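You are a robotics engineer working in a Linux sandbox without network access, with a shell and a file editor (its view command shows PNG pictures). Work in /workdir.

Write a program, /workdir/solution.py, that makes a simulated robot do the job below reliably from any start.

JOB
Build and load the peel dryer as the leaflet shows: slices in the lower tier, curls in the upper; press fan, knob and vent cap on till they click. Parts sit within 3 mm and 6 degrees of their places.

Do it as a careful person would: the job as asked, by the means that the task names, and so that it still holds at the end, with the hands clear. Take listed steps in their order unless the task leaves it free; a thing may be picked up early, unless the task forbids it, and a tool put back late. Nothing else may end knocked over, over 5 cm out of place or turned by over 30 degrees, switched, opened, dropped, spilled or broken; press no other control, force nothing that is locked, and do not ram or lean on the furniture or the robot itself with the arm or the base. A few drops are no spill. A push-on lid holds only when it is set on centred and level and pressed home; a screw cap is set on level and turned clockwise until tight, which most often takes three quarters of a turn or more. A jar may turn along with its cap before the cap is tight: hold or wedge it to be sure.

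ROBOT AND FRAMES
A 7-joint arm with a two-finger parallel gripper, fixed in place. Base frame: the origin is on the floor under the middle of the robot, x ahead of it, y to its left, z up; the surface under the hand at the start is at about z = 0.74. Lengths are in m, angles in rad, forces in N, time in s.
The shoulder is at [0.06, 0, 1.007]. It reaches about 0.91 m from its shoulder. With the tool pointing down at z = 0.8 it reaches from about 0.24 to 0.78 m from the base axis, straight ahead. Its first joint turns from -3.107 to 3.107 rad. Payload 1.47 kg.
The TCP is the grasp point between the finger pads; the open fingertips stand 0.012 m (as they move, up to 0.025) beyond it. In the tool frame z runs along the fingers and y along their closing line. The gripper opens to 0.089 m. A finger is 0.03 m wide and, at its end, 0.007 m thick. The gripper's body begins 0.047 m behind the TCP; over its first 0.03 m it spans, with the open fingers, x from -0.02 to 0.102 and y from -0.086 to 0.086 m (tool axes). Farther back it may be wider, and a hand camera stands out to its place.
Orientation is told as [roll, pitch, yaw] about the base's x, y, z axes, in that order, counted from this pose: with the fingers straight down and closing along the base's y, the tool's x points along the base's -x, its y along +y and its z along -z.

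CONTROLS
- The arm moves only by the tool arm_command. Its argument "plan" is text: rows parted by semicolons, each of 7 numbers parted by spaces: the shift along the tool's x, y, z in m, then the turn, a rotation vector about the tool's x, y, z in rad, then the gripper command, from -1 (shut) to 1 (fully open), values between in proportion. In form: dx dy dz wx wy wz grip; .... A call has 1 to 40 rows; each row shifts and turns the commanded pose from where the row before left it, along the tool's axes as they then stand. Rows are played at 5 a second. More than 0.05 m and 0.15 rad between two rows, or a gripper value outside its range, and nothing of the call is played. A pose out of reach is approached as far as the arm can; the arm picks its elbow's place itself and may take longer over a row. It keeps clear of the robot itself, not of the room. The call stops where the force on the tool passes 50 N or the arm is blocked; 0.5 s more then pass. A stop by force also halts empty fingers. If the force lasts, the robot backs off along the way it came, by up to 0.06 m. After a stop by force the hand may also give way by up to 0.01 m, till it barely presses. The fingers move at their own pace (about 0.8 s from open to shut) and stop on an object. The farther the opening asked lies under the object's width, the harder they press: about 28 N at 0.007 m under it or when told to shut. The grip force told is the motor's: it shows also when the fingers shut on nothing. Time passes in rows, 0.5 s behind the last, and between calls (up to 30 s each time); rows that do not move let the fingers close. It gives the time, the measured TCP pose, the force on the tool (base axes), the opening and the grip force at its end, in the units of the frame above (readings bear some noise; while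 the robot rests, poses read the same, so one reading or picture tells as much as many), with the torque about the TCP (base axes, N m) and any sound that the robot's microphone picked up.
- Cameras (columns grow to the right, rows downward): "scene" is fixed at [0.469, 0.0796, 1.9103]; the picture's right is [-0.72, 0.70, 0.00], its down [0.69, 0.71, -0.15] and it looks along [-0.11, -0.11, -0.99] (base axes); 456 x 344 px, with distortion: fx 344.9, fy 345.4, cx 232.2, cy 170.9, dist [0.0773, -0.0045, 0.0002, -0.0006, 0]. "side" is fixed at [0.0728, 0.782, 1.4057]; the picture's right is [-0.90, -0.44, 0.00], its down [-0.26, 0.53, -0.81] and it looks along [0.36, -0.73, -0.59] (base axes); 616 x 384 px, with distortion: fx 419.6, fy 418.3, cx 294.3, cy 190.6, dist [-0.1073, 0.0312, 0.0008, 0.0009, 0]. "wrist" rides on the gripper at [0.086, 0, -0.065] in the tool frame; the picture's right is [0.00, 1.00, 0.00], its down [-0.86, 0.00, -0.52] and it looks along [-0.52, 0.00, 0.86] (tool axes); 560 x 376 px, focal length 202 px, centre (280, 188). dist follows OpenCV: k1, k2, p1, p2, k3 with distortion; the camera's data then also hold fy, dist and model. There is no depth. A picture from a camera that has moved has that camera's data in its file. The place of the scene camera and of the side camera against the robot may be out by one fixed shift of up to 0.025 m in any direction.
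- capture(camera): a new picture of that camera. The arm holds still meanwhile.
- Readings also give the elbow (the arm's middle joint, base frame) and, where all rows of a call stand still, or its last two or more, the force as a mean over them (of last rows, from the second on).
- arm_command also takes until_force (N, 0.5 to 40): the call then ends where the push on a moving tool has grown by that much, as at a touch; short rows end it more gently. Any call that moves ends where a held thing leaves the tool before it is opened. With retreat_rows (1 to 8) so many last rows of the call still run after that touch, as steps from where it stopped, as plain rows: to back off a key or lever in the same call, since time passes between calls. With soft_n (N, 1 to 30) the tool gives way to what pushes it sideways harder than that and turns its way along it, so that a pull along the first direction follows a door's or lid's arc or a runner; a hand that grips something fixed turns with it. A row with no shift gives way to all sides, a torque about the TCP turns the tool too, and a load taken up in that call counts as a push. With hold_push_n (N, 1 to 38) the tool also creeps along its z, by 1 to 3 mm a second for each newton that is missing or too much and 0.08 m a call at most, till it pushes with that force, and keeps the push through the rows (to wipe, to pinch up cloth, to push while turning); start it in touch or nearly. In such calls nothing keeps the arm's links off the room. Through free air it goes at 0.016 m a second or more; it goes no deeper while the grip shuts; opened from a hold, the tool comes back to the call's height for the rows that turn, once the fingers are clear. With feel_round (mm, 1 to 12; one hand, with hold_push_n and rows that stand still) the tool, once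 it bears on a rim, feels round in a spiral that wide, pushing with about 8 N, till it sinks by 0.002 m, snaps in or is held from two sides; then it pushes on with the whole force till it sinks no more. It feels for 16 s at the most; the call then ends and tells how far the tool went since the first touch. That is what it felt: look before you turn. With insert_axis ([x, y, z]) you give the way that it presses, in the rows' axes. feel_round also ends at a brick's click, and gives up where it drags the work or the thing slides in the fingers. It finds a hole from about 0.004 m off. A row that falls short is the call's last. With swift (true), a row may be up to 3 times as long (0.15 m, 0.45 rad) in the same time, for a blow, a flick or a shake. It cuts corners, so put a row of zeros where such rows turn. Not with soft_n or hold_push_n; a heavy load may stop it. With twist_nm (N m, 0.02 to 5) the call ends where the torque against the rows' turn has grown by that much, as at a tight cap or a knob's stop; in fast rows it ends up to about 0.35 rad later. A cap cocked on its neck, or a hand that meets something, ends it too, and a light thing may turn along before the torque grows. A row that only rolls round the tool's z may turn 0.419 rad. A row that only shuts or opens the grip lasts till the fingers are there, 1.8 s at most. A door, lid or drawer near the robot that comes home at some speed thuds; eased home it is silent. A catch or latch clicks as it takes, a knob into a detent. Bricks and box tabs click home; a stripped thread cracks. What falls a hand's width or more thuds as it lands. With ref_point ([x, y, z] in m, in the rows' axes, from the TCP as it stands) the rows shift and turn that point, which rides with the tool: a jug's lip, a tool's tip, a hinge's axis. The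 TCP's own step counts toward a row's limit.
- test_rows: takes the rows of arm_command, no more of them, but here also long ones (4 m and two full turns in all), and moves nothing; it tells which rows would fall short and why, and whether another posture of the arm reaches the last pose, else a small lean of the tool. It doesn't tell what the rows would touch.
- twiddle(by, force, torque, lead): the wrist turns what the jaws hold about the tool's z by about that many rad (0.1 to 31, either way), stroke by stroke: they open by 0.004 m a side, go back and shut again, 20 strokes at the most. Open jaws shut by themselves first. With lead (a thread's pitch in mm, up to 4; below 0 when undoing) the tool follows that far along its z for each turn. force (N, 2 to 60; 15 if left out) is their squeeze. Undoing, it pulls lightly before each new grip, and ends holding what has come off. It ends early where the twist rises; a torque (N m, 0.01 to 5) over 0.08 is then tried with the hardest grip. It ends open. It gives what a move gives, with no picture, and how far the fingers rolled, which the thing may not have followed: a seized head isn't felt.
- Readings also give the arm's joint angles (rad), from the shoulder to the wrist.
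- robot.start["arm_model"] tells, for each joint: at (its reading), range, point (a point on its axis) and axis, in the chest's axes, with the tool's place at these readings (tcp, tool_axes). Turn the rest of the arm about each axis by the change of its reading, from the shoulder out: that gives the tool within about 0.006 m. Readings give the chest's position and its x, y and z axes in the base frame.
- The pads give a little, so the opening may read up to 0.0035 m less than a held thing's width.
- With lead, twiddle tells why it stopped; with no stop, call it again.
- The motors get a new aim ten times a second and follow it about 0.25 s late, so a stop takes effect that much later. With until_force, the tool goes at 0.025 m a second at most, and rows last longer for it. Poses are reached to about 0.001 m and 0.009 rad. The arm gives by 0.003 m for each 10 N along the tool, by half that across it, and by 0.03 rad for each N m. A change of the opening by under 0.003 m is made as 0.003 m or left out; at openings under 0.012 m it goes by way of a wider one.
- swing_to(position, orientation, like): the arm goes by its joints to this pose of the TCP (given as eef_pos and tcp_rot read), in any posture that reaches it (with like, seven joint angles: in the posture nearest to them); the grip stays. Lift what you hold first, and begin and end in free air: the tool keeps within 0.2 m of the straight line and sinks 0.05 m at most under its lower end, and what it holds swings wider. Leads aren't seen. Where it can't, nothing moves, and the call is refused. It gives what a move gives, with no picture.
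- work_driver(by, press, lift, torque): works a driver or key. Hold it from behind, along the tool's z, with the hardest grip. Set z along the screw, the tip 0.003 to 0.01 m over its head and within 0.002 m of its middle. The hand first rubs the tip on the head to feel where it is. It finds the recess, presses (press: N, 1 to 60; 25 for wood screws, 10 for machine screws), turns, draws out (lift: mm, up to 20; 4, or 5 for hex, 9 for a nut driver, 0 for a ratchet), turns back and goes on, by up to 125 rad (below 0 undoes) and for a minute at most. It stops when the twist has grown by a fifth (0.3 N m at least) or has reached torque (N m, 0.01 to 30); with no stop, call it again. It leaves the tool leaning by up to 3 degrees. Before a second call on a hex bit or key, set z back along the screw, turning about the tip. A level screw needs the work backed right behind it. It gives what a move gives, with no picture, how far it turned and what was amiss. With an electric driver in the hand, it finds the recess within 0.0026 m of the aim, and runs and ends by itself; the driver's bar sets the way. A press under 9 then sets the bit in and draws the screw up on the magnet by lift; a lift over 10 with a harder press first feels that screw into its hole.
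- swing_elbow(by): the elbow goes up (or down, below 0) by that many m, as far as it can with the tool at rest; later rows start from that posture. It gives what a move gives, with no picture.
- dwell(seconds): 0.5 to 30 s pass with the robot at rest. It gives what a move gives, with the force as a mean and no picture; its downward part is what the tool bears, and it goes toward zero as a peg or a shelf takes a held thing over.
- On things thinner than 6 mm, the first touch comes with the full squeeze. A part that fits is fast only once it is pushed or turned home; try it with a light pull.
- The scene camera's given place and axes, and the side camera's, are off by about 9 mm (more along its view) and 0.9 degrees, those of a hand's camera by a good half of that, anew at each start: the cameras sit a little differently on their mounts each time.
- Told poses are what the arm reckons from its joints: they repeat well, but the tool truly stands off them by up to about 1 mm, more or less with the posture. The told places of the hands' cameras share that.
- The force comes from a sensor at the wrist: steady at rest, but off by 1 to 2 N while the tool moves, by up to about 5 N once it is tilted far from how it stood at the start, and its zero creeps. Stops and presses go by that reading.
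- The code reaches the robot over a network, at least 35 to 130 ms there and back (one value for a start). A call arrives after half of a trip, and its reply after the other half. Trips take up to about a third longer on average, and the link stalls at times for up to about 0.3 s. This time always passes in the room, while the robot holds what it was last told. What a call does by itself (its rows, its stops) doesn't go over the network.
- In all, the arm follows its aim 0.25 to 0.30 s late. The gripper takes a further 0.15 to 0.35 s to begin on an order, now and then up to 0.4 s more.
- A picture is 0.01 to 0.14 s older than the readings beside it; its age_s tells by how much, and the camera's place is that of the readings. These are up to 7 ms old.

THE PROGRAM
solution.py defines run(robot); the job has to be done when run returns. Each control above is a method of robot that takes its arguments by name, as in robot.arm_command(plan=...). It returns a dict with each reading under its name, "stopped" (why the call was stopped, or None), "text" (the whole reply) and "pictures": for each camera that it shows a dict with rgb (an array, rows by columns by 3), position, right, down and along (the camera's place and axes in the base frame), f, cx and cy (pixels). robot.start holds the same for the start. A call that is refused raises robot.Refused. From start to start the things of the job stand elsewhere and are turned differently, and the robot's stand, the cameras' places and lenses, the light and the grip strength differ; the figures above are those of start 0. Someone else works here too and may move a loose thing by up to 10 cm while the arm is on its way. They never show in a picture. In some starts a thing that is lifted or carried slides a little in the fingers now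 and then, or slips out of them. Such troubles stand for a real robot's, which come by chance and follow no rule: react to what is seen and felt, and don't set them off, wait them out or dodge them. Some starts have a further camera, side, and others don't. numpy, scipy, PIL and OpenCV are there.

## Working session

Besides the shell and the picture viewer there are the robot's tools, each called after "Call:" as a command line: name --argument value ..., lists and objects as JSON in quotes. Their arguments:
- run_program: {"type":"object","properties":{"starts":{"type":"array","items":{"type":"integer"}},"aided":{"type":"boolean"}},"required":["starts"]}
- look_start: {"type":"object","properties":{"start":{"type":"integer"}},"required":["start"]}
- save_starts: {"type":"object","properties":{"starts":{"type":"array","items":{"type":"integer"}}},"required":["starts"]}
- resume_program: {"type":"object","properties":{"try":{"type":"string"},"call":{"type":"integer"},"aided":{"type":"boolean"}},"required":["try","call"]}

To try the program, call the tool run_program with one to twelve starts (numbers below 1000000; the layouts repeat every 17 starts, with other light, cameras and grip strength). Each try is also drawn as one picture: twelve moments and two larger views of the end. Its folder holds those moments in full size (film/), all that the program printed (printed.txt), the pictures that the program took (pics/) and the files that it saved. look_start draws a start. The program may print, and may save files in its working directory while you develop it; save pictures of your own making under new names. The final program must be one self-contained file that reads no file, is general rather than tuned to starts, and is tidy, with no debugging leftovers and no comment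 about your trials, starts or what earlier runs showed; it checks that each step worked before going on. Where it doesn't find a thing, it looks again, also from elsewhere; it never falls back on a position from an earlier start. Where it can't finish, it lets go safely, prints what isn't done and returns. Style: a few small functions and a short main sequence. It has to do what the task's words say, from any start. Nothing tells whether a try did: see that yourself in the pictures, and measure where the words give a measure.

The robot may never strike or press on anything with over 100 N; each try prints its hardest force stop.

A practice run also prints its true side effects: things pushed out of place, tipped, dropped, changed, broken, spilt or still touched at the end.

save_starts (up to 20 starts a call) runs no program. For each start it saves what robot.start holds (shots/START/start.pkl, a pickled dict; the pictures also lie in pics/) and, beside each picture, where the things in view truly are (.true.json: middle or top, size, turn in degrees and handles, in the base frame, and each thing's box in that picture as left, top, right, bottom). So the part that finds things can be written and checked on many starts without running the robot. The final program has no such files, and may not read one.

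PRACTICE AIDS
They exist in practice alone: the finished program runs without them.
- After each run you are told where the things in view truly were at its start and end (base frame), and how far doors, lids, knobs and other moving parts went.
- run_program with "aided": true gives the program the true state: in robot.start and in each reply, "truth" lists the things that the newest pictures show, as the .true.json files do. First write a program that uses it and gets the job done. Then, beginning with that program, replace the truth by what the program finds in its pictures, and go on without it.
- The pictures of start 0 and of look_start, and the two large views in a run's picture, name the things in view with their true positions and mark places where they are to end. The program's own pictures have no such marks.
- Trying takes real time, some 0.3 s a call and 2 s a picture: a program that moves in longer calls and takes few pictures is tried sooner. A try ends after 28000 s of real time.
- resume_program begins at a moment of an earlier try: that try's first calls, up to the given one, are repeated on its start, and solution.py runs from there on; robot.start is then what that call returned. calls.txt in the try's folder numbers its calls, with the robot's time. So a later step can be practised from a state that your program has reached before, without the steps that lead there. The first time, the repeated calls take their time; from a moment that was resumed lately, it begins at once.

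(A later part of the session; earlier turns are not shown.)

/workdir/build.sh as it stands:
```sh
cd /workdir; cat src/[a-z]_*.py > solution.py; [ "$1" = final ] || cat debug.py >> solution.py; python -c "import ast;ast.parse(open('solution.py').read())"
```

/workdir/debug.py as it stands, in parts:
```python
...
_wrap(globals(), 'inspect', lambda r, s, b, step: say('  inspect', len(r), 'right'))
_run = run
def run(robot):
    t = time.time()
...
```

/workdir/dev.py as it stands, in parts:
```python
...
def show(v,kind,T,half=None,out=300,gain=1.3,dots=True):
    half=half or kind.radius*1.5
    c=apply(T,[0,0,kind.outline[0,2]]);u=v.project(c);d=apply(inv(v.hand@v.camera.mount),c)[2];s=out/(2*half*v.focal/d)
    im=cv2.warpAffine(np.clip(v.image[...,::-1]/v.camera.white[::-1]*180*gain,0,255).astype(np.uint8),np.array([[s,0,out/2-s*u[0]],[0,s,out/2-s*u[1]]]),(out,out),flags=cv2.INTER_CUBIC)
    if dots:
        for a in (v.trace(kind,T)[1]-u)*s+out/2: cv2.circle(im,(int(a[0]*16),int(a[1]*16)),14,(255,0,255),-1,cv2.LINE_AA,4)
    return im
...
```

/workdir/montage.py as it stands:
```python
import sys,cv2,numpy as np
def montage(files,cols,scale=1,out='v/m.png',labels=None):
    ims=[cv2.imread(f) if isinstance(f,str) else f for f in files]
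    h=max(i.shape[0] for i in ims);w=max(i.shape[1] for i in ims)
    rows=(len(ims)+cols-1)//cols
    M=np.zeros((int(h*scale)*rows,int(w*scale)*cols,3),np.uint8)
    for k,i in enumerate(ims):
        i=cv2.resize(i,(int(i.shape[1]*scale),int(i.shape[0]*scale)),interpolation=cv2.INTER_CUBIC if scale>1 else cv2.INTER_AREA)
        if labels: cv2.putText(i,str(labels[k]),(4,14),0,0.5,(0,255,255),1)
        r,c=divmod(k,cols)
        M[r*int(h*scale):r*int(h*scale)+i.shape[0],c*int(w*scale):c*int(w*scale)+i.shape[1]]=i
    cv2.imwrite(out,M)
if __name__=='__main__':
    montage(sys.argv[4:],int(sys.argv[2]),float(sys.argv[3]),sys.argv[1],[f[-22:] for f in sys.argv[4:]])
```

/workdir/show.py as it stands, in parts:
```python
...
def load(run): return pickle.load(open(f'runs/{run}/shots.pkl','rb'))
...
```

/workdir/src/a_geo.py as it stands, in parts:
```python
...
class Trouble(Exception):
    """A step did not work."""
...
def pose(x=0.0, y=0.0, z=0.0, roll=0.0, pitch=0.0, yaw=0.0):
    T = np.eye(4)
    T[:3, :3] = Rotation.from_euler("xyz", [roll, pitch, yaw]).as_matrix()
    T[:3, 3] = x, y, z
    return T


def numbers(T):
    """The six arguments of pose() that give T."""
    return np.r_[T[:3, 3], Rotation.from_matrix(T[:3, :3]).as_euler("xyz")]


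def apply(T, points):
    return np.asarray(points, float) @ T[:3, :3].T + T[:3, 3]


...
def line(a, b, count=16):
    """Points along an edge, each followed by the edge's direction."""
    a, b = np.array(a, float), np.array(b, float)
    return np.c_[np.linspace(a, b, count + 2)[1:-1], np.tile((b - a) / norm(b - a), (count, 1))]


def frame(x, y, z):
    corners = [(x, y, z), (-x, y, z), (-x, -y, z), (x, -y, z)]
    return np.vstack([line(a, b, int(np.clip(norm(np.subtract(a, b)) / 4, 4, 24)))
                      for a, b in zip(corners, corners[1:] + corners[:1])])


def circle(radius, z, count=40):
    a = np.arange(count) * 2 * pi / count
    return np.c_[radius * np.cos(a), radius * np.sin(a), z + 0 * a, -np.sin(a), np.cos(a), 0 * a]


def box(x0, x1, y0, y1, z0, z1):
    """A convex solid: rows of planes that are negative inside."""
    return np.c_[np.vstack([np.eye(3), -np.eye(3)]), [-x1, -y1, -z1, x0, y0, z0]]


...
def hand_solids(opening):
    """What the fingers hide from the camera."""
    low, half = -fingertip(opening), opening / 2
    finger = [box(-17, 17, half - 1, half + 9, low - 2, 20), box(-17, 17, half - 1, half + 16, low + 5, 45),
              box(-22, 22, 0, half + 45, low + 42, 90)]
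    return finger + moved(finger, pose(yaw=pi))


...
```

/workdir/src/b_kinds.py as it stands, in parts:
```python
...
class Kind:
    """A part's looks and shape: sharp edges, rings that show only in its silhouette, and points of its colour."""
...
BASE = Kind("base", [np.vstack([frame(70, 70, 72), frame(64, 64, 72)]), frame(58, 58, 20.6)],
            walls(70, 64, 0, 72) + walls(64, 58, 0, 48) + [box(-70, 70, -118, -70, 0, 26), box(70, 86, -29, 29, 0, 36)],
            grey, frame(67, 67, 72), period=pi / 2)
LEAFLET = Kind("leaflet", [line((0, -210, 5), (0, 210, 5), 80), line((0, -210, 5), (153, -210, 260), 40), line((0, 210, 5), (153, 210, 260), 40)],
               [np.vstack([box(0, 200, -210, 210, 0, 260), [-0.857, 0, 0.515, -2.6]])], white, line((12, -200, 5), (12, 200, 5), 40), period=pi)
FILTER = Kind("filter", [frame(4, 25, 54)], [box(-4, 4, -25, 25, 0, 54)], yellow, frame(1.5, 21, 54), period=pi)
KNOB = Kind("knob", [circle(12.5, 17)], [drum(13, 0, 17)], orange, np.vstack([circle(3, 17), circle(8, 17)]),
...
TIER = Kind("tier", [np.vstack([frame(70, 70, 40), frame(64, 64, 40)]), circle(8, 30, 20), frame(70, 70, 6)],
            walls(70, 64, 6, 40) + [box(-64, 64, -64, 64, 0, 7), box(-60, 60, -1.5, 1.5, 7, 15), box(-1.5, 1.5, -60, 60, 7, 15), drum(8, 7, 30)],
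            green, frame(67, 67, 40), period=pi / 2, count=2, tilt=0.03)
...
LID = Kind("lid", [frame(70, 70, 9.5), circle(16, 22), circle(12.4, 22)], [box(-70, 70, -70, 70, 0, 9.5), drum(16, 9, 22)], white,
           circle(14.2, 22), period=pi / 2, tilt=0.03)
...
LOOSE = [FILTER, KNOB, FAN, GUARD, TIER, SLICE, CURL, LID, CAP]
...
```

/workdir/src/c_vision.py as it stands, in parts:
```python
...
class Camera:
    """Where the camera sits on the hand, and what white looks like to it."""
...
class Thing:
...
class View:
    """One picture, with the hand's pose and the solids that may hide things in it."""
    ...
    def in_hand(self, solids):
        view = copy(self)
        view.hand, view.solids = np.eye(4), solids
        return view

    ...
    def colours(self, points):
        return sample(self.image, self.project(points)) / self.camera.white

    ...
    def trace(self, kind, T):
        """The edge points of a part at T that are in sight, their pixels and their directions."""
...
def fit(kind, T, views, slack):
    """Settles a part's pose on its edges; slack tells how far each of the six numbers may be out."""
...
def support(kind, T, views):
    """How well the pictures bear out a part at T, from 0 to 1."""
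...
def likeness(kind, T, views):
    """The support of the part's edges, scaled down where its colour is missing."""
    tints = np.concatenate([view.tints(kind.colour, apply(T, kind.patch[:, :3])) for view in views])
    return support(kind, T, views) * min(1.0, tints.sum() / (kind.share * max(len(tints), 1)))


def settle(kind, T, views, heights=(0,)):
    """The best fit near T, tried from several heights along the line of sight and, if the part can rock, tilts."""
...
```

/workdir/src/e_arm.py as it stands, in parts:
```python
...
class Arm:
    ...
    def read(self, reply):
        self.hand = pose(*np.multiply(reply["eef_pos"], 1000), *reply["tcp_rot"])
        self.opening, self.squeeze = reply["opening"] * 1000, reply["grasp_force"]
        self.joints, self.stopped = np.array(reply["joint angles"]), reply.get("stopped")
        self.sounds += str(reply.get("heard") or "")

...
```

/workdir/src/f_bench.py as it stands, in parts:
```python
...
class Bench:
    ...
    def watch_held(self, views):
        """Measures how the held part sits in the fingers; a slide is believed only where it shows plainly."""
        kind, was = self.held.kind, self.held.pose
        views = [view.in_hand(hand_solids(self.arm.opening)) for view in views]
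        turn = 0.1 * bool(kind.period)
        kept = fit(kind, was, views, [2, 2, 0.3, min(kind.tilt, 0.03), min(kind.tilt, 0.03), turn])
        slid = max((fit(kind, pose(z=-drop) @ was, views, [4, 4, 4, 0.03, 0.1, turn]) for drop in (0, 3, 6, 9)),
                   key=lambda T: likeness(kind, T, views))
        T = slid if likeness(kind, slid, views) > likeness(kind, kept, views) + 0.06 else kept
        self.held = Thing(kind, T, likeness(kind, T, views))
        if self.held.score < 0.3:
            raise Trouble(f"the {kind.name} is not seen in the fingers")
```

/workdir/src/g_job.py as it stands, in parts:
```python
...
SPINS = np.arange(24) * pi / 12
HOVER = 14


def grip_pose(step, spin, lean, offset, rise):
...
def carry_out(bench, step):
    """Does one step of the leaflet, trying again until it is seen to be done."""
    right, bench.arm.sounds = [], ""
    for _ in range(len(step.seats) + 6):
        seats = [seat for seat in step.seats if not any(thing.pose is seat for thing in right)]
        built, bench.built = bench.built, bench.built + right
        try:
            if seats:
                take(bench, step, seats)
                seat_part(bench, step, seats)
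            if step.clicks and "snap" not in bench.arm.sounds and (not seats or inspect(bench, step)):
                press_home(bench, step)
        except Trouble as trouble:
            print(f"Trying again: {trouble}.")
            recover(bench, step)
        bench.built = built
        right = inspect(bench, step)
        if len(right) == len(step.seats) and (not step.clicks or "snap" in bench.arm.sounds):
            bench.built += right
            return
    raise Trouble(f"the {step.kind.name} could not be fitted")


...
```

```bash
cd /workdir; cut -c1-420 runs/013_start0/log.txt | head -70; head -30 runs/013_start0/calls.txt | cut -c1-150; ls runs/013_start0/pics | wc -l
```

```text
    pic 0 call 2 t 3.5 [312.9, -295.2, 1129.8, 0.3, 15.0, 136.8]
    pic 1 call 4 t 6.7 [356.8, -257.5, 1059.8, 0.3, -0.1, 144.0]
    pic 2 call 6 t 8.6 [537.8, -308.9, 1060.0, -0.3, 34.8, 149.8]
    pic 3 call 8 t 11.0 [539.0, -37.3, 1059.7, -0.1, 35.1, 176.3]
    pic 4 call 10 t 12.6 [574.2, 234.3, 1059.8, -0.0, 34.9, -157.8]
    pic 5 call 12 t 14.6 [387.8, 207.1, 1059.8, -0.1, 0.2, -152.0]
    pic 6 call 14 t 23.7 [483.9, -14.4, 999.5, -0.0, -0.1, 40.6]
    pic 7 call 16 t 26.5 [448.2, -11.8, 930.2, -0.1, 0.2, 130.5]
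    pic 8 call 18 t 29.4 [446.2, -47.5, 1000.3, 0.1, 0.1, -139.2]
    pic 9 call 20 t 32.2 [481.1, -49.7, 929.6, 0.0, 0.2, -49.5]
    loose [('slice', 364, -186, 755, 0, 0.93), ('slice', 364, -266, 754, 0, 0.93), ('slice', 364, -346, 755, 0, 0.92), ('tier', 521, 164, 748, 0, 0.91), ('slice', 363, -426, 755, 0, 0.9), ('fan', 676, -332, 740, 0, 0.89), ('knob', 540, -215, 748, 0, 0.89), ('guard', 352, 175, 747, 1, 0.86), ('tier', 363, 345, 748, 0, 0.83), ('filter', 568, -434, 737, 0, 0.78), ('curl', 431, -414, 748, 8, 0.75), ('curl', 426, -196, 74
BEGIN base [463.6, -20.5, 740.0, 0.0, -0.1, -88.5] mount [-3.0, 0.9, -2.9, -0.7, -0.1, -0.3] leaflet 1
STEP filter
  take call 20
    grip plan [0.0, 0.0, 71.8, 0.0, 0.0, -90.0] part [568.1, -434.0, 736.6, 0.0, 0.0, -90.4] cpu 0.1
    pic 10 call 22 t 65.2 [518.3, -434.0, 958.7, -0.1, 0.1, 179.4]
    loose [('knob', 540, -215, 748, 0, 0.88), ('slice', 363, -426, 755, 0, 0.86), ('slice', 364, -346, 755, 0, 0.85), ('slice', 363, -185, 755, 0, 0.84), ('filter', 567, -431, 737, 0, 0.78), ('curl', 498, -335, 747, 4, 0.76), ('curl', 425, -195, 747, 2, 0.75), ('curl', 432, -415, 748, 2, 0.72)]
      grip 24 -> 23.7 0.1
    grip plan [0.0, 0.0, 71.8, 0.0, 0.0, -90.0] part [567.0, -431.2, 736.5, 0.0, -0.0, -89.9] cpu 0.1
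    pic 11 call 25 t 70.7 [567.0, -431.2, 853.7, -0.3, -0.2, 179.9]
    grip plan [0.0, 0.0, 71.8, 0.0, 0.0, -90.0] part [567.5, -431.4, 747.5, 0.0, -0.0, -90.2] cpu 0.0
      move (2.5,) {'until_force': 5} True left [0.1, 0.0, 0.2] F [-0.2, 0.1, -0.1]
      grip 0 -> 8.0 28.2
  seat_part call 30
    pic 12 call 32 t 82.8 [435.6, -98.8, 921.0, -0.2, 0.0, -178.3]
   !! watch_held the filter is not seen in the fingers
   !! seat_part the filter is not seen in the fingers
  recover call 32
      move (5,) {'until_force': 4} True left [0.0, -0.0, -2.1] F [-0.4, 0.3, 2.3]
      heard None stopped stopped in row 3: the force on the tool changed by as much as was asked; the commanded pose now lies on the row's line, as far along as the tool got [0.0, 0.0, 0.9] [-0.03, -0.05, 0.0]
      move (0.8,) {'until_force': 2} False left [0.0, -0.1, -19.1] F [0.0, 0.0, 0.9]
  let_go call 36
      grip 17 -> 16.6 0.0
    pic 13 call 41 t 98.8 [415.7, -96.0, 894.0, 0.0, 11.4, 177.1]
    pic 14 call 43 t 100.2 [500.9, -100.5, 864.2, -0.1, 11.1, 177.1]
    track base [0.3, -0.1, 0.6, 0.1, 0.0, -0.0] 0.9
  inspect 0 right
  take call 43
    grip plan [0.0, 0.0, 71.8, 0.0, 0.0, -90.0] part [567.5, -431.5, 761.6, 0.0, -0.2, -89.9] cpu 0.1
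    pic 15 call 45 t 103.0 [517.5, -431.4, 983.3, 0.0, 0.0, 179.9]
    loose [('knob', 540, -215, 748, 0, 0.88), ('slice', 363, -266, 755, 0, 0.86), ('slice', 363, -186, 755, 0, 0.84), ('curl', 496, -334, 747, 9, 0.8), ('filter', 569, -430, 761, 0, 0.76), ('curl', 433, -414, 747, 4, 0.73), ('curl', 424, -195, 747, 2, 0.73), ('curl', 298, -288, 748, 12, 0.69)]
      grip 24 -> 24.0 0.1
    grip plan [0.0, 0.0, 71.8, 0.0, 0.0, -90.0] part [568.6, -430.1, 761.5, 0.0, -0.2, -90.1] cpu 0.0
    pic 16 call 48 t 107.4 [568.8, -429.9, 878.6, 0.0, -0.1, 179.9]
    grip plan [0.0, 0.0, 71.8, 0.0, 0.0, -90.0] part [568.5, -430.4, 759.0, 0.0, -0.2, -90.5] cpu 0.0
      move (2.5,) {'until_force': 5} True left [-0.1, 0.1, -0.5] F [-0.2, 0.1, 0.0]
      grip 0 -> 0.0 22.8
   !! take the fingers missed the filter
  recover call 51
  let_go call 51
      grip 17 -> 16.6 0.0
    pic 17 call 56 t 121.7 [415.5, -95.2, 894.5, 0.2, 11.3, 177.0]
    pic 18 call 58 t 123.1 [500.6, -100.2, 864.5, 0.0, 11.3, 177.0]
    track base [-0.4, -0.2, -0.5, -0.0, 0.0, -0.0] 0.91
  inspect 0 right
  take call 58
    grip plan [0.0, 0.0, 71.8, 0.0, 0.0, -90.0] part [568.5, -430.4, 759.0, 0.0, -0.2, -90.5] cpu 0.1
    pic 19 call 60 t 125.8 [518.0, -429.5, 980.4, 0.0, 0.1, 179.4]
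    loose [('knob', 540, -214, 748, 0, 0.88), ('slice', 363, -266, 755, 0, 0.86), ('slice', 363, -185, 755, 0, 0.84), ('filter', 569, -430, 759, 0, 0.78), ('curl', 495, -333, 747, 10, 0.77), ('curl', 424, -194, 747, 0, 0.77), ('curl', 432, -415, 746, 3, 0.73), ('curl', 296, -288, 747, 7, 0.7)]
      grip 24 -> 24.0 0.1
    grip plan [0.0, 0.0, 71.8, 0.0, 0.0, -90.0] part [568.6, -429.8, 758.8, 0.0, -0.2, -90.4] cpu 0.1
    pic 20 call 63 t 130.2 [568.6, -429.3, 876.1, 0.0, 0.0, 179.4]
    grip plan [0.0, 0.0, 71.8, 0.0, 0.0, -90.0] part [568.1, -430.9, 748.2, 0.1, -0.2, -90.0] cpu 0.0
      move (2.5,) {'until_force': 5} True left [0.0, -0.3, -0.2] F [-0.3, 0.0, 0.2]
      grip 0 -> 8.0 28.0
  seat_part call 68
    pic 21 call 70 t 142.8 [435.1, -98.3, 920.4, 0.2, 0.1, -178.5]
   !! watch_held the filter is not seen in the fingers
   !! seat_part the filter is not seen in the fingers
  recover call 70
1 3.5 s swing_to
2 3.7 s capture
3 6.7 s swing_to
4 6.8 s capture
5 8.6 s swing_to
6 8.8 s capture
7 11.0 s swing_to
8 11.2 s capture
9 12.6 s swing_to
10 12.7 s capture
11 14.6 s swing_to
12 14.8 s capture
13 23.7 s swing_to
14 23.9 s capture
15 26.5 s swing_to
16 26.6 s capture
17 29.4 s swing_to
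18 29.5 s capture
19 32.2 s swing_to
20 32.4 s capture
21 65.2 s swing_to
22 65.4 s capture
23 69.5 s arm_command
24 70.7 s swing_to
25 70.8 s capture
26 71.8 s swing_to
27 75.3 s arm_command
28 77.2 s arm_command
29 78.8 s arm_command
30 80.5 s arm_command
126
```

```bash
cd /workdir; ls runs/013_start0/pics | head -30 | tr '\n' ' '; cat >> dev.py <<'E'
KINDS={k.name:k for k in LOOSE+[BASE,LEAFLET]}
def loadrun(name):
    d=sorted(glob.glob(f'/workdir/runs/{name}*'))[-1]; L=pickle.load(open(d+'/log.pkl','rb')); V=[]
    class Lazy(list):
        def __getitem__(s,i):
            p=L[i]; cam=Camera(); q=p if p['base'] is not None else next((r for r in L if r['base'] is not None),p); cam.mount,cam.white=q['mount'],q['white']
            v=View(cam,p,p['hand'],p['solids']); v.p=p; return v
    return Lazy(range(len(L))),L
def overlay(v,things,scale=2,gain=1.2):
    im=cv2.resize(np.clip(v.p['rgb'][...,::-1]*gain,0,255).astype(np.uint8),None,fx=scale,fy=scale,interpolation=cv2.INTER_CUBIC)
    for k,T in things:
        for a in (v.trace(k,T)[1]+.5)*scale-.5: cv2.circle(im,(int(a[0]*16),int(a[1]*16)),14,(255,0,255),-1,cv2.LINE_AA,4)
    return im
def heldview(v): return v.in_hand(hand_solids(v.p['opening']))
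E
cat > t4.py <<'E'
from dev import *
V,L=loadrun('013')
v=V[12]; k,T=KINDS[L[12]['held'][0]],L[12]['held'][1]; h=heldview(v)
print(support(k,T,[h]),likeness(k,T,[h]),h.colours(apply(T,k.patch[:,:3])[None])[0].round(2)[::4])
a=overlay(h,[(k,T)],4)[600:1400,800:1440]
F=pose(567.5,-431.4,747.5,yaw=radians(-90.2))
montage([a,show(V[11],FILTER,F,50,640),show(V[2],FILTER,F,50,640)],3,1,'v/a.png')
E
python t4.py
```

```text
000_scene.json 000_scene.png 000_side.json 000_side.png 000_wrist.json 000_wrist.png 002_wrist.json 002_wrist.png 005_wrist.json 005_wrist.png 007_wrist.json 007_wrist.png 009_wrist.json 009_wrist.png 012_wrist.json 012_wrist.png 014_wrist.json 014_wrist.png 017_wrist.json 017_wrist.png 019_wrist.json 019_wrist.png 022_wrist.json 022_wrist.png 024_wrist.json 024_wrist.png 027_wrist.json 027_wrist.png 031_wrist.json 031_wrist.png 0.16724885199101078 0.1567957987415726 [[0.62 0.49 0.12]
 [0.5  0.4  0.09]
 [0.11 0.09 0.06]
 [0.24 0.2  0.1 ]
 [0.62 0.5  0.16]
 [0.21 0.18 0.1 ]
 [0.15 0.11 0.05]]
```

View /workdir/v/a.png

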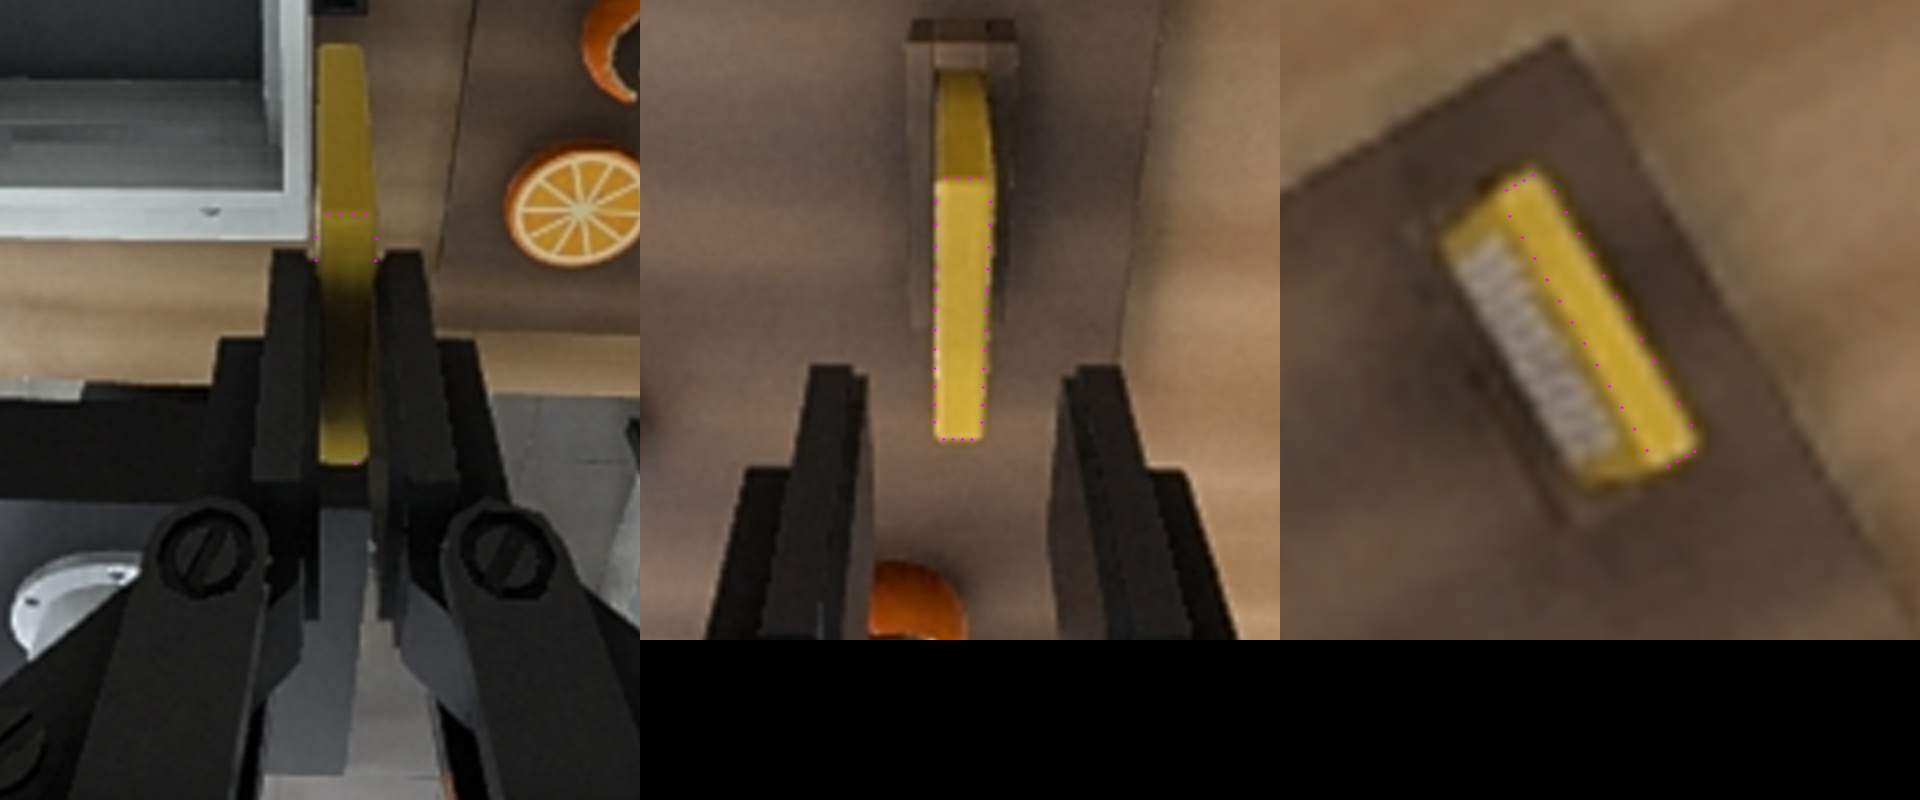

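```bash
cd /workdir; python - <<'E'
s=open('src/b_kinds.py').read()
s=s.replace('''FILTER = Kind("filter", [frame(4, 25, 54)], [box''','''FILTER = Kind("filter", [frame(4, 25, 54), *(line((x, y, 14), (x, y, 54), 6) for x in (4, -4) for y in (25, -25)),
                         *(line((-3.5, y, 0), (3.5, y, 0), 7) for y in (25, -25))],
              [box''')
open('src/b_kinds.py','w').write(s)
s=open('src/a_geo.py').read()
s=s.replace("/ 4, 4, 24)))","/ 4, 7, 24)))")
s=s.replace("box(-17, 17, half - 1, half + 9, low - 2, 20), box(-17, 17, half - 1, half + 16, low + 5, 45)","box(-17, 17, half, half + 9, low - 2, 20), box(-17, 17, half, half + 16, low + 5, 45)").replace("box(-22, 22, 0, half + 45, low + 42, 90)","box(-22, 22, half, half + 45, low + 42, 90)")
open('src/a_geo.py','w').write(s)
s=open('src/f_bench.py').read()
s=s.replace('''        self.held = Thing(kind, T, likeness(kind, T, views))
        if self.held.score < 0.3:
            raise Trouble(f"the {kind.name} is not seen in the fingers")
''','''        if likeness(kind, T, views) < 0.3:
            raise Trouble(f"the {kind.name} is not seen in the fingers")
        self.held = Thing(kind, T, likeness(kind, T, views))
''')
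open('src/f_bench.py','w').write(s)
s=open('src/g_job.py').read()
s=s.replace("len(step.seats) + 6","len(step.seats) + RETRIES").replace("HOVER = 14\n","HOVER = 14\nRETRIES = 6\n")
open('src/g_job.py','w').write(s)
s=open('debug.py').read()
s=s.replace("_run = run\n",'''RETRIES = 1
_carry = carry_out
def carry_out(bench, step):
    try: _carry(bench, step)
    except Trouble as t:
        print('SKIP', t)
        if step.kind in (TIER, LID): raise
_run = run
''')
open('debug.py','w').write(s)
E
cat > t4.py <<'E'
from dev import *
V,L=loadrun('013')
for i in (12,21):
    v=V[i]; k,T=KINDS[L[i]['held'][0]],L[i]['held'][1]; h=heldview(v)
    F=fit(k,T,[h],[2,2,.3,.003,.003,.1]); print(likeness(k,F,[h]),numbers(inv(T)@F).round(2))
S=[V[i] for i in range(6)]
for z in (740,748,756): t=settle(FILTER,pose(568,-431,z,yaw=-1.57),S); print(t.pose[:3,3],t.score)
t=settle(FILTER,pose(568,-431,748,yaw=-1.57),[V[10],V[11]],(0,-4,4)); print(t.pose[:3,3],t.score)
E
python t4.py; sh build.sh
```

```text
0.6092669777079818 [-0.14  0.05  0.01 -0.    0.    0.03]
0.5535411763942458 [ 0.05  0.47 -0.1  -0.    0.    0.01]
[ 568.2520571  -434.11930866  736.47983481] 0.517257849212434
[ 568.31711118 -431.10671558  746.92624   ] 0.6513207661085492
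[ 568.0456353  -429.18395547  755.80933565] 0.29397270310863594
[ 567.57860511 -431.40225851  747.58448724] 0.8293708566102805
```

Call:
run_program --starts '[0,1,4,8]'

```text
start 0: the program ran to its end; ended at 1242 s after 613 calls; force stops 0; side effects: none; picture: runs/014_start0/film.png
truly, at the start (base frame, m): peel dryer base middle [0.44, -0.029, 0.776], turned -88.0 degrees; air filter middle [0.568, -0.431, 0.775], turned -90.0 degrees; fan guard middle [0.351, 0.175, 0.756], turned -94.0 degrees; drying tier middle [0.362, 0.344, 0.768], turned -94.0 degrees; mandarin slice middle [0.363, -0.186, 0.759], turned -90.0 degrees; mandarin slice middle [0.363, -0.266, 0.759], turned -90.0 degrees; mandarin slice middle [0.363, -0.346, 0.759], turned -90.0 degrees; mandarin slice middle [0.363, -0.426, 0.759], turned -90.0 degrees; drying tier middle [0.521, 0.164, 0.768], turned -94.0 degrees; peel curl middle [0.425, -0.196, 0.759], turned -1.0 degrees; peel curl middle [0.296, -0.288, 0.759], turned 116.0 degrees; peel curl middle [0.497, -0.335, 0.759], turned -44.0 degrees; peel curl middle [0.432, -0.415, 0.759], turned -52.0 degrees; dryer lid middle [0.53, 0.376, 0.759], turned 8.0 degrees; fan middle [0.676, -0.332, 0.75], turned 19.0 degrees; vent cap middle [0.736, -0.41, 0.75], turned 69.0 degrees
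truly, at the end (base frame, m): peel dryer base middle [0.44, -0.029, 0.776], turned -88.0 degrees; air filter middle [0.465, -0.099, 0.789], turned -88.0 degrees; fan guard middle [0.463, -0.02, 0.796], turned -179.0 degrees; drying tier middle [0.464, -0.021, 0.86], turned -179.0 degrees; mandarin slice middle [0.494, 0.01, 0.816], turned -7.0 degrees; mandarin slice middle [0.496, -0.052, 0.816], turned -120.0 degrees; mandarin slice middle [0.432, 0.01, 0.816], turned -75.0 degrees; mandarin slice middle [0.436, -0.051, 0.816], turned -30.0 degrees; drying tier middle [0.464, -0.021, 0.826], turned -89.0 degrees; peel curl middle [0.497, -0.051, 0.857], turned -18.0 degrees; peel curl middle [0.495, 0.012, 0.857], turned -141.0 degrees; peel curl middle [0.433, 0.009, 0.857], turned -49.0 degrees; peel curl middle [0.436, -0.051, 0.857], turned 47.0 degrees; dryer lid middle [0.53, 0.377, 0.759], turned 8.0 degrees; fan middle [0.464, -0.02, 0.775], turned 6.0 degrees; vent cap middle [0.736, -0.41, 0.75], turned 69.0 degrees
Trying again: the filter does not go in.
SKIP the filter could not be fitted
Trying again: the knob is not seen in the fingers.
Trying again: the knob is not seen in the fingers.
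SKIP the knob could not be fitted
Trying again: the slice did not lift.
SKIP the slice could not be fitted
Trying again: no curl was found.
Trying again: the lid is not seen in the fingers.
Trying again: the lid is not seen in the fingers.
SKIP the lid could not be fitted
Stopped: the lid could not be fitted. Not done: lid, cap.
real 1144 cpu 361 pics 164

start 1: the program ran to its end; ended at 1130 s after 640 calls; force stops 0; side effects: none; picture: runs/014_start1/film.png
truly, at the start (base frame, m): peel dryer base middle [0.403, 0.353, 0.776], turned -45.0 degrees; air filter middle [0.742, 0.132, 0.775], turned -45.0 degrees; fan guard middle [0.171, 0.371, 0.756], turned 144.0 degrees; drying tier middle [0.036, 0.51, 0.768], turned 49.0 degrees; mandarin slice middle [0.424, 0.161, 0.759], turned -45.0 degrees; mandarin slice middle [0.48, 0.104, 0.759], turned -45.0 degrees; mandarin slice middle [0.537, 0.047, 0.759], turned -45.0 degrees; mandarin slice middle [0.593, -0.009, 0.759], turned -45.0 degrees; drying tier middle [0.309, 0.523, 0.768], turned -45.0 degrees; peel curl middle [0.398, 0.069, 0.756], turned -35.0 degrees; peel curl middle [0.571, -0.082, 0.756], turned 37.0 degrees; peel curl middle [0.498, 0.189, 0.759], turned 94.0 degrees; peel curl middle [0.548, 0.15, 0.759], turned -36.0 degrees; dryer lid middle [0.159, 0.675, 0.759], turned -51.0 degrees; fan middle [0.568, 0.332, 0.758], turned -56.0 degrees; vent cap middle [0.706, 0.18, 0.758], turned -103.0 degrees
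truly, at the end (base frame, m): peel dryer base middle [0.403, 0.353, 0.776], turned -45.0 degrees; air filter middle [0.469, 0.32, 0.789], turned -44.0 degrees; fan guard middle [0.414, 0.376, 0.796], turned 135.0 degrees; drying tier middle [0.415, 0.376, 0.86], turned 45.0 degrees; mandarin slice middle [0.416, 0.418, 0.816], turned 14.0 degrees; mandarin slice middle [0.415, 0.331, 0.816], turned 59.0 degrees; mandarin slice middle [0.459, 0.376, 0.816], turned -45.0 degrees; mandarin slice middle [0.372, 0.376, 0.816], turned -45.0 degrees; drying tier middle [0.415, 0.376, 0.826], turned -45.0 degrees; peel curl middle [0.398, 0.069, 0.756], turned -35.0 degrees; peel curl middle [0.571, -0.083, 0.756], turned 37.0 degrees; peel curl middle [0.458, 0.376, 0.857], turned -161.0 degrees; peel curl middle [0.415, 0.423, 0.857], turned 31.0 degrees; dryer lid middle [0.414, 0.377, 0.885], turned -45.0 degrees; fan middle [0.414, 0.376, 0.775], turned 13.0 degrees; vent cap middle [0.414, 0.377, 0.898], turned -73.0 degrees
Trying again: the filter is not seen in the fingers.
SKIP the filter could not be fitted
Trying again: the fan does not go in.
Trying again: there is no way to grip the slice.
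SKIP the slice could not be fitted
Trying again: there is no way to grip the curl.
Trying again: there is no way to grip the curl.
Trying again: there is no way to grip the curl.
SKIP the curl could not be fitted
Trying again: the dryer is not clearly seen.
SKIP the dryer is not clearly seen
The dryer is built and loaded.
real 1022 cpu 228 pics 165

start 4: the program ran to its end; ended at 1079 s after 621 calls; force stops 0; side effects: none; picture: runs/014_start4/film.png
truly, at the start (base frame, m): peel dryer base middle [0.391, 0.279, 0.776], turned 128.0 degrees; air filter middle [0.774, 0.094, 0.775], turned -45.0 degrees; fan guard middle [0.224, 0.367, 0.756], turned -45.0 degrees; drying tier middle [0.057, 0.544, 0.768], turned -139.0 degrees; mandarin slice middle [0.456, 0.124, 0.759], turned -45.0 degrees; mandarin slice middle [0.512, 0.067, 0.759], turned -45.0 degrees; mandarin slice middle [0.568, 0.01, 0.759], turned -45.0 degrees; mandarin slice middle [0.624, -0.047, 0.759], turned -45.0 degrees; drying tier middle [0.344, 0.487, 0.768], turned -45.0 degrees; peel curl middle [0.556, 0.11, 0.759], turned 61.0 degrees; peel curl middle [0.62, 0.155, 0.759], turned 57.0 degrees; peel curl middle [0.499, -0.013, 0.759], turned -115.0 degrees; peel curl middle [0.701, -0.017, 0.759], turned 29.0 degrees; dryer lid middle [0.242, 0.612, 0.759], turned -127.0 degrees; fan middle [0.633, 0.264, 0.758], turned 70.0 degrees; vent cap middle [0.691, 0.215, 0.758], turned 61.0 degrees
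truly, at the end (base frame, m): peel dryer base middle [0.391, 0.279, 0.776], turned 128.0 degrees; air filter middle [0.328, 0.318, 0.789], turned -51.0 degrees; fan guard middle [0.378, 0.257, 0.796], turned -51.0 degrees; drying tier middle [0.379, 0.257, 0.86], turned 128.0 degrees; mandarin slice middle [0.455, 0.125, 0.759], turned -47.0 degrees; mandarin slice middle [0.512, 0.067, 0.759], turned -45.0 degrees; mandarin slice middle [0.568, 0.01, 0.759], turned -45.0 degrees; mandarin slice middle [0.624, -0.047, 0.759], turned -45.0 degrees; drying tier middle [0.378, 0.257, 0.826], turned -52.0 degrees; peel curl middle [0.336, 0.262, 0.857], turned 32.0 degrees; peel curl middle [0.424, 0.252, 0.857], turned 28.0 degrees; peel curl middle [0.385, 0.301, 0.857], turned -24.0 degrees; peel curl middle [0.374, 0.214, 0.857], turned 113.0 degrees; dryer lid middle [0.379, 0.257, 0.885], turned -142.0 degrees; fan middle [0.378, 0.257, 0.775], turned 110.0 degrees; vent cap middle [0.379, 0.257, 0.898], turned 175.0 degrees
Trying again: the filter does not go in.
SKIP the filter could not be fitted
Trying again: the slice is not seen in the fingers.
Trying again: the slice is not seen in the fingers.
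Trying again: the slice is not seen in the fingers.
Trying again: the slice is not seen in the fingers.
Trying again: the slice is not seen in the fingers.
SKIP the slice could not be fitted
Trying again: the lid has moved.
Trying again: the dryer is not clearly seen.
SKIP the dryer is not clearly seen
The dryer is built and loaded.
real 976 cpu 230 pics 152

start 8: the program ran to its end; ended at 1017 s after 582 calls; force stops 0; side effects: none; picture: runs/014_start8/film.png
truly, at the start (base frame, m): peel dryer base middle [0.531, 0.344, 0.776], turned -36.0 degrees; air filter middle [0.883, 0.132, 0.775], turned -45.0 degrees; fan guard middle [0.278, 0.452, 0.756], turned -35.0 degrees; drying tier middle [0.168, 0.581, 0.768], turned -44.0 degrees; mandarin slice middle [0.565, 0.161, 0.759], turned -45.0 degrees; mandarin slice middle [0.622, 0.104, 0.759], turned -45.0 degrees; mandarin slice middle [0.678, 0.047, 0.759], turned -45.0 degrees; mandarin slice middle [0.735, -0.009, 0.759], turned -45.0 degrees; drying tier middle [0.45, 0.523, 0.768], turned -45.0 degrees; peel curl middle [0.64, 0.235, 0.759], turned -45.0 degrees; peel curl middle [0.672, 0.157, 0.759], turned -54.0 degrees; peel curl middle [0.642, -0.014, 0.759], turned 37.0 degrees; peel curl middle [0.733, 0.188, 0.759], turned -81.0 degrees; dryer lid middle [0.312, 0.668, 0.759], turned 127.0 degrees; fan middle [0.703, 0.288, 0.758], turned 168.0 degrees; vent cap middle [0.796, 0.25, 0.758], turned -4.0 degrees
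truly, at the end (base frame, m): peel dryer base middle [0.531, 0.344, 0.776], turned -36.0 degrees; air filter middle [0.883, 0.132, 0.775], turned -43.0 degrees; fan guard middle [0.538, 0.368, 0.796], turned -36.0 degrees; drying tier middle [0.539, 0.369, 0.86], turned -126.0 degrees; mandarin slice middle [0.495, 0.362, 0.816], turned 20.0 degrees; mandarin slice middle [0.583, 0.377, 0.816], turned -50.0 degrees; mandarin slice middle [0.531, 0.414, 0.816], turned 22.0 degrees; mandarin slice middle [0.544, 0.328, 0.816], turned 54.0 degrees; drying tier middle [0.538, 0.369, 0.826], turned -36.0 degrees; peel curl middle [0.496, 0.364, 0.857], turned -54.0 degrees; peel curl middle [0.584, 0.375, 0.857], turned -51.0 degrees; peel curl middle [0.544, 0.331, 0.857], turned 138.0 degrees; peel curl middle [0.531, 0.412, 0.857], turned 5.0 degrees; dryer lid middle [0.313, 0.67, 0.759], turned 127.0 degrees; fan middle [0.538, 0.368, 0.775], turned 150.0 degrees; vent cap middle [0.796, 0.25, 0.758], turned -4.0 degrees
Trying again: the filter has moved.
Trying again: the filter does not go in.
SKIP the filter could not be fitted
Trying again: there is no way to grip the knob.
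Trying again: there is no way to grip the knob.
SKIP the knob could not be fitted
Trying again: a swing was stopped: the held thing left the tool; the commanded pose is now the measured one.
SKIP the slice could not be fitted
Trying again: there is no way to grip the curl.
SKIP the curl could not be fitted
Trying again: the lid is not seen in the fingers.
Trying again: the lid is not seen in the fingers.
SKIP the lid could not be fitted
Stopped: the lid could not be fitted. Not done: lid, cap.
real 910 cpu 215 pics 153
```

```bash
cd /workdir; cat > step.sh <<'E'
# usage: step.sh run step [n-th] [width]
awk -v s="STEP $2" -v n=${3:-1} '/^STEP/{on=0} $0==s{c++; if(c==n)on=1} on' /workdir/runs/$1/log.txt | grep -v "    loose" | sed 's/stopped in row [0-9]*: the force on the tool changed by as much as was asked; the commanded pose now lies on the row.s line, as far along as the tool got/TOUCH/; s/heard None stopped//; s/{.until_force.: \([0-9.]*\)}/\1N/; s/, /,/g' | cut -c1-${4:-150}
E
sh step.sh 014_start0 filter | head -75; echo; sh step.sh 014_start0 knob | head -14
```

```text
STEP filter
  take call 20
    grip plan [0.0,0.0,71.8,0.0,0.0,-90.0] part [567.8,-430.2,748.2,0.0,0.0,-89.6] cpu 0.1
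    pic 10 call 22 t 64.0 [517.6,-431.3,969.7,-0.1,-0.1,-179.6]
      grip 24 -> 23.7 0.1
    grip plan [0.0,0.0,71.8,0.0,0.0,-90.0] part [567.4,-431.2,747.9,0.0,0.0,-90.1] cpu 0.1
    pic 11 call 25 t 69.0 [567.3,-431.3,864.7,0.0,-0.1,179.9]
    grip plan [0.0,0.0,71.8,0.0,0.0,-90.0] part [567.4,-431.3,747.4,0.1,0.0,-90.1] cpu 0.0
      move (2.5,) 5N True left [-0.5,-0.0,0.7] F [-0.3,0.0,0.1]
      grip 0 -> 8.0 27.9
  seat_part call 30
    pic 12 call 32 t 81.6 [435.7,-98.4,921.6,0.3,0.0,-178.5]
    held [-0.0,-0.1,1.0] [0.1,0.3,-0.0] 0.48 open 8.0 28.0
    track base [-0.1,-0.1,0.3,0.0,0.0,-0.1] 0.85
      move (5,) 4N True left [0.3,0.0,-0.0] F [-0.3,0.1,-0.1]
    pic 13 call 34 t 85.3 [465.5,-97.9,862.7,-0.1,0.2,-179.5]
    held [-0.0,-0.0,-0.0] [-0.0,0.1,-0.0] 0.5 open 8.0 27.3
    track base [0.1,-0.0,0.3,0.0,-0.0,0.0] 0.88
      move (2,) 3N True left [0.5,-0.2,0.7] F [-0.1,0.2,-0.2]
       TOUCH [-0.1,0.3,0.7] [-0.04,0.03,0.0]
      move (0.6,) 3N False left [0.3,-0.1,-7.7] F [-0.1,0.3,0.7]
      move (5,) 4N True left [-0.3,-0.6,0.3] F [-0.3,0.3,-0.4]
    pic 14 call 39 t 91.8 [466.0,-97.3,862.8,0.3,0.0,-179.5]
    held [-0.0,-0.0,0.0] [0.1,0.0,-0.0] 0.48 open 8.0 28.5
    track base [0.0,0.0,-0.1,0.0,-0.0,-0.0] 0.89
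      move (2,) 3N True left [-0.1,-0.3,-0.4] F [-0.1,0.2,-0.1]
       TOUCH [-0.1,0.0,0.3] [-0.01,-0.03,0.0]
      move (0.6,) 3N False left [-0.2,-0.3,-7.6] F [-0.1,0.0,0.3]
      move (5,) 4N True left [-0.5,-0.5,-0.7] F [-0.1,0.6,-0.2]
    pic 15 call 44 t 98.4 [466.2,-97.4,863.7,0.5,0.4,-179.4]
    held [-0.0,-0.0,0.0] [0.0,-0.0,-0.0] 0.5 open 8.0 27.5
    track base [0.0,-0.0,-0.2,-0.0,-0.0,0.0] 0.88
      move (2,) 3N True left [-0.2,-0.5,0.3] F [-0.1,0.2,-0.2]
       TOUCH [-0.4,0.0,0.5] [0.02,-0.02,0.01]
      move (0.6,) 3N False left [0.2,0.4,-7.9] F [-0.4,0.0,0.5]
      move (5,) 4N True left [-0.6,-0.4,0.2] F [-0.4,0.3,-0.4]
    pic 16 call 49 t 104.7 [466.4,-97.5,862.7,0.3,-0.2,-179.0]
    held [0.0,-0.0,-0.0] [0.1,-0.0,-0.0] 0.49 open 8.0 27.7
    track base [0.0,-0.1,0.4,0.1,-0.0,-0.1] 0.89
      move (2,) 3N True left [-0.2,-0.4,0.8] F [-0.4,0.0,-0.2]
       TOUCH [-0.4,0.2,0.5] [-0.03,-0.02,0.01]
      move (0.6,) 3N False left [-0.7,-0.6,-7.5] F [-0.4,0.2,0.5]
      move (5,) 4N True left [0.3,0.1,-0.3] F [-0.6,0.0,-0.4]
    pic 17 call 54 t 111.1 [465.2,-98.0,863.6,0.3,0.5,-179.5]
    held [-0.0,-0.0,0.0] [0.0,0.0,-0.0] 0.5 open 8.0 27.8
    track base [0.0,0.2,-0.0,-0.0,0.0,0.0] 0.88
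      move (2,) 3N True left [0.3,0.3,-0.3] F [-0.4,-0.1,-0.1]
       TOUCH [-0.4,0.3,0.5] [-0.04,-0.04,-0.01]
      move (0.6,) 3N False left [-0.4,0.4,-7.2] F [-0.4,0.3,0.5]
      move (5,) 4N True left [0.1,-0.3,0.0] F [-0.2,0.2,-0.3]
    pic 18 call 59 t 117.7 [465.5,-97.6,863.3,0.3,0.6,-179.4]
    held [0.0,-0.0,-0.0] [0.1,0.0,-0.0] 0.5 open 8.0 27.7
    track base [-0.1,0.1,-0.3,0.0,0.0,0.0] 0.88
      move (2,) 3N True left [0.2,-0.3,1.0] F [-0.3,0.0,-0.3]
       TOUCH [-0.5,0.1,0.6] [-0.01,-0.03,0.0]
      move (0.6,) 3N False left [0.4,0.0,-7.6] F [-0.5,0.1,0.6]
      move (5,) 4N True left [0.0,-0.5,0.2] F [-0.4,0.1,-0.4]
    pic 19 call 64 t 124.1 [465.7,-97.3,862.8,0.3,0.6,-179.5]
    held [0.0,-0.0,0.0] [0.2,0.1,-0.1] 0.5 open 8.0 28.8
    track base [-0.0,-0.0,0.0,0.0,0.0,-0.0] 0.89
      move (2,) 3N True left [-0.9,0.1,-0.0] F [-0.6,0.1,-0.3]
       TOUCH [-0.6,0.0,0.4] [0.02,-0.05,0.0]
      move (0.6,) 3N False left [-0.2,0.3,-7.5] F [-0.6,0.0,0.4]
      move (5,) 4N True left [-0.2,-0.9,-0.4] F [-0.2,0.0,-0.5]
    pic 20 call 69 t 130.8 [466.0,-96.9,863.5,0.0,0.3,-179.5]
    held [0.0,-0.0,-0.0] [0.1,-0.1,-0.1] 0.49 open 8.0 27.6
    track base [0.0,-0.0,0.2,0.0,-0.0,-0.0] 0.88
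      move (2,) 3N True left [0.9,-0.2,-0.1] F [-0.4,0.0,-0.2]
       TOUCH [-0.6,0.2,0.4] [-0.03,-0.05,0.0]
      move (0.6,) 3N False left [0.2,0.0,-7.5] F [-0.6,0.2,0.4]
      move (5,) 4N True left [-0.1,-0.1,0.0] F [-0.5,0.1,-0.2]
    pic 21 call 74 t 137.5 [465.9,-97.7,863.3,0.3,0.7,-179.5]
    held [0.0,-0.0,-0.0] [-0.0,0.0,-0.0] 0.51 open 8.0 28.1
    track base [-0.0,0.1,-0.1,-0.0,0.0,0.0] 0.88
      move (2,) 3N True left [-0.2,-0.3,0.5] F [-0.2,0.1,-0.3]

STEP knob
  take call 146
    grip plan [0.0,0.0,29.8,0.0,0.0,150.0] part [539.6,-214.0,747.9,-0.0,-0.0,0.0] cpu 0.2
    pic 37 call 148 t 246.0 [496.3,-189.6,928.1,-0.1,-0.1,150.1]
      grip 43 -> 42.9 0.2
    grip plan [0.0,0.0,29.8,0.0,0.0,150.0] part [540.1,-215.3,748.0,-0.0,-0.0,0.0] cpu 0.1
    pic 38 call 151 t 251.0 [539.9,-216.1,822.8,-0.1,-0.3,150.2]
    grip plan [0.0,0.0,29.8,0.0,0.0,150.0] part [540.2,-215.5,749.5,-0.0,-0.0,0.0] cpu 0.1
      move (2.5,) 5N True left [-0.0,-0.2,0.1] F [-0.2,0.3,0.1]
      grip 19 -> 28.2 22.3
  seat_part call 156
    pic 39 call 158 t 262.9 [337.3,-61.4,877.4,-0.2,-0.2,-178.5]
   !! watch_held the knob is not seen in the fingers
   !! seat_part the knob is not seen in the fingers
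```

```bash
cd /workdir; sh step.sh 014_start0 filter | grep -E "TOUCH|let_go|inspect|0.6," | awk 'NR>20' | cut -c1-90; sh step.sh 014_start1 filter | tail -22; ls runs/014_start1/film
```

```text
      move (0.6,) 3N False left [-0.2,0.3,-7.5] F [-0.6,0.0,0.4]
       TOUCH [-0.6,0.2,0.4] [-0.03,-0.05,0.0]
      move (0.6,) 3N False left [0.2,0.0,-7.5] F [-0.6,0.2,0.4]
       TOUCH [-0.4,0.0,0.6] [0.01,-0.03,0.0]
      move (0.6,) 3N False left [-0.4,-0.2,-7.6] F [-0.4,0.0,0.6]
       TOUCH [-0.6,0.4,0.7] [-0.03,-0.04,0.0]
      move (0.6,) 3N False left [-0.0,0.5,-7.6] F [-0.6,0.4,0.7]
       TOUCH [-0.5,0.0,0.8] [0.01,-0.04,0.0]
      move (0.6,) 3N False left [0.2,-0.3,-7.3] F [-0.5,0.0,0.8]
       TOUCH [-0.6,0.2,0.8] [-0.01,-0.06,0.0]
      move (0.6,) 3N False left [-0.2,-0.3,-7.2] F [-0.6,0.2,0.8]
    pic 25 call 94 t 163.8 [465.7,-98.1,863.8,-0.1,0.6,-179.4]
      move (2,) 3N True left [0.6,0.2,-0.1] F [-0.4,0.0,0.0]
       TOUCH [-0.7,0.3,0.3] [-0.03,-0.09,0.01]
      move (0.6,) 3N False left [0.1,0.2,-7.4] F [-0.7,0.3,0.3]
       TOUCH [-0.1,0.0,0.7] [0.01,-0.02,0.0]
      move (0.6,) 3N False left [0.2,0.0,-7.4] F [-0.1,0.0,0.7]
       TOUCH [-0.6,-0.1,0.9] [0.03,-0.07,0.01]
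      move (0.6,) 3N False left [0.0,-0.0,-7.3] F [-0.6,-0.1,0.9]
       TOUCH [-0.4,0.0,0.6] [0.01,-0.07,0.01]
      move (0.6,) 3N False left [-0.6,0.2,-6.9] F [-0.4,0.0,0.6]
       TOUCH [-0.2,-0.1,0.8] [0.0,-0.1,0.0]
  let_go call 116
  inspect 0 right
    grip plan [0.0,0.0,71.8,0.0,0.0,-90.0] part [568.0,-431.4,760.6,0.2,-0.0,-89.9] cpu 0.
      move (0.6,) 3N True left [-0.3,0.2,-0.6] F [-0.1,-0.2,1.6]
  let_go call 139
  inspect 0 right
    grip plan [0.0,0.0,71.8,0.0,0.0,-90.0] part [741.3,131.2,747.8,0.0,-0.0,-44.6] cpu 0.0
    pic 17 call 50 t 113.7 [741.1,131.0,864.0,-0.1,-0.1,-134.7]
    grip plan [0.0,0.0,71.8,0.0,0.0,-90.0] part [741.5,130.9,746.8,0.0,0.0,-44.8] cpu 0.1
      move (2.5,) 5N True left [-0.1,-0.3,-1.1] F [-0.2,0.3,0.0]
      grip 0 -> 8.1 28.1
  seat_part call 55
    pic 18 call 57 t 126.2 [448.1,300.0,921.8,0.0,0.0,-134.6]
    held [0.0,0.0,0.5] [0.5,0.2,0.0] 0.32 open 8.1 27.8
    track base [-0.3,-0.3,-0.4,0.0,0.0,0.0] 0.81
      move (5,) 4N True left [-0.2,-0.3,-0.3] F [0.0,0.2,-0.3]
    pic 19 call 59 t 129.8 [470.0,322.0,862.4,0.0,-0.1,-135.2]
    held [1.0,-1.4,0.7] [4.9,0.9,-11.9] 0.39 open 8.1 27.8
    track base [-0.1,-0.1,-0.2,0.0,0.0,-0.1] 0.84
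      move (2,) 3N True left [-0.4,0.0,-0.5] F [-0.2,0.3,-0.5]
      move (0.6,) 3N True left [-0.7,-0.2,-0.3] F [0.1,0.6,-0.2]
  let_go call 61
      grip 17 -> 16.8 0.1
    pic 20 call 66 t 141.5 [434.4,284.6,893.6,0.0,11.3,-133.2]
    pic 21 call 68 t 142.9 [493.2,346.8,863.9,-0.1,11.3,-133.2]
    track base [0.1,0.4,0.0,-0.0,0.0,-0.0] 0.84
  inspect 0 right
   !! carry_out the filter could not be fitted
00_0s.png
01_72s.png
02_107s.png
03_135s.png
04_188s.png
05_267s.png
06_369s.png
07_514s.png
08_710s.png
09_833s.png
10_982s.png
11_1130s.png
```

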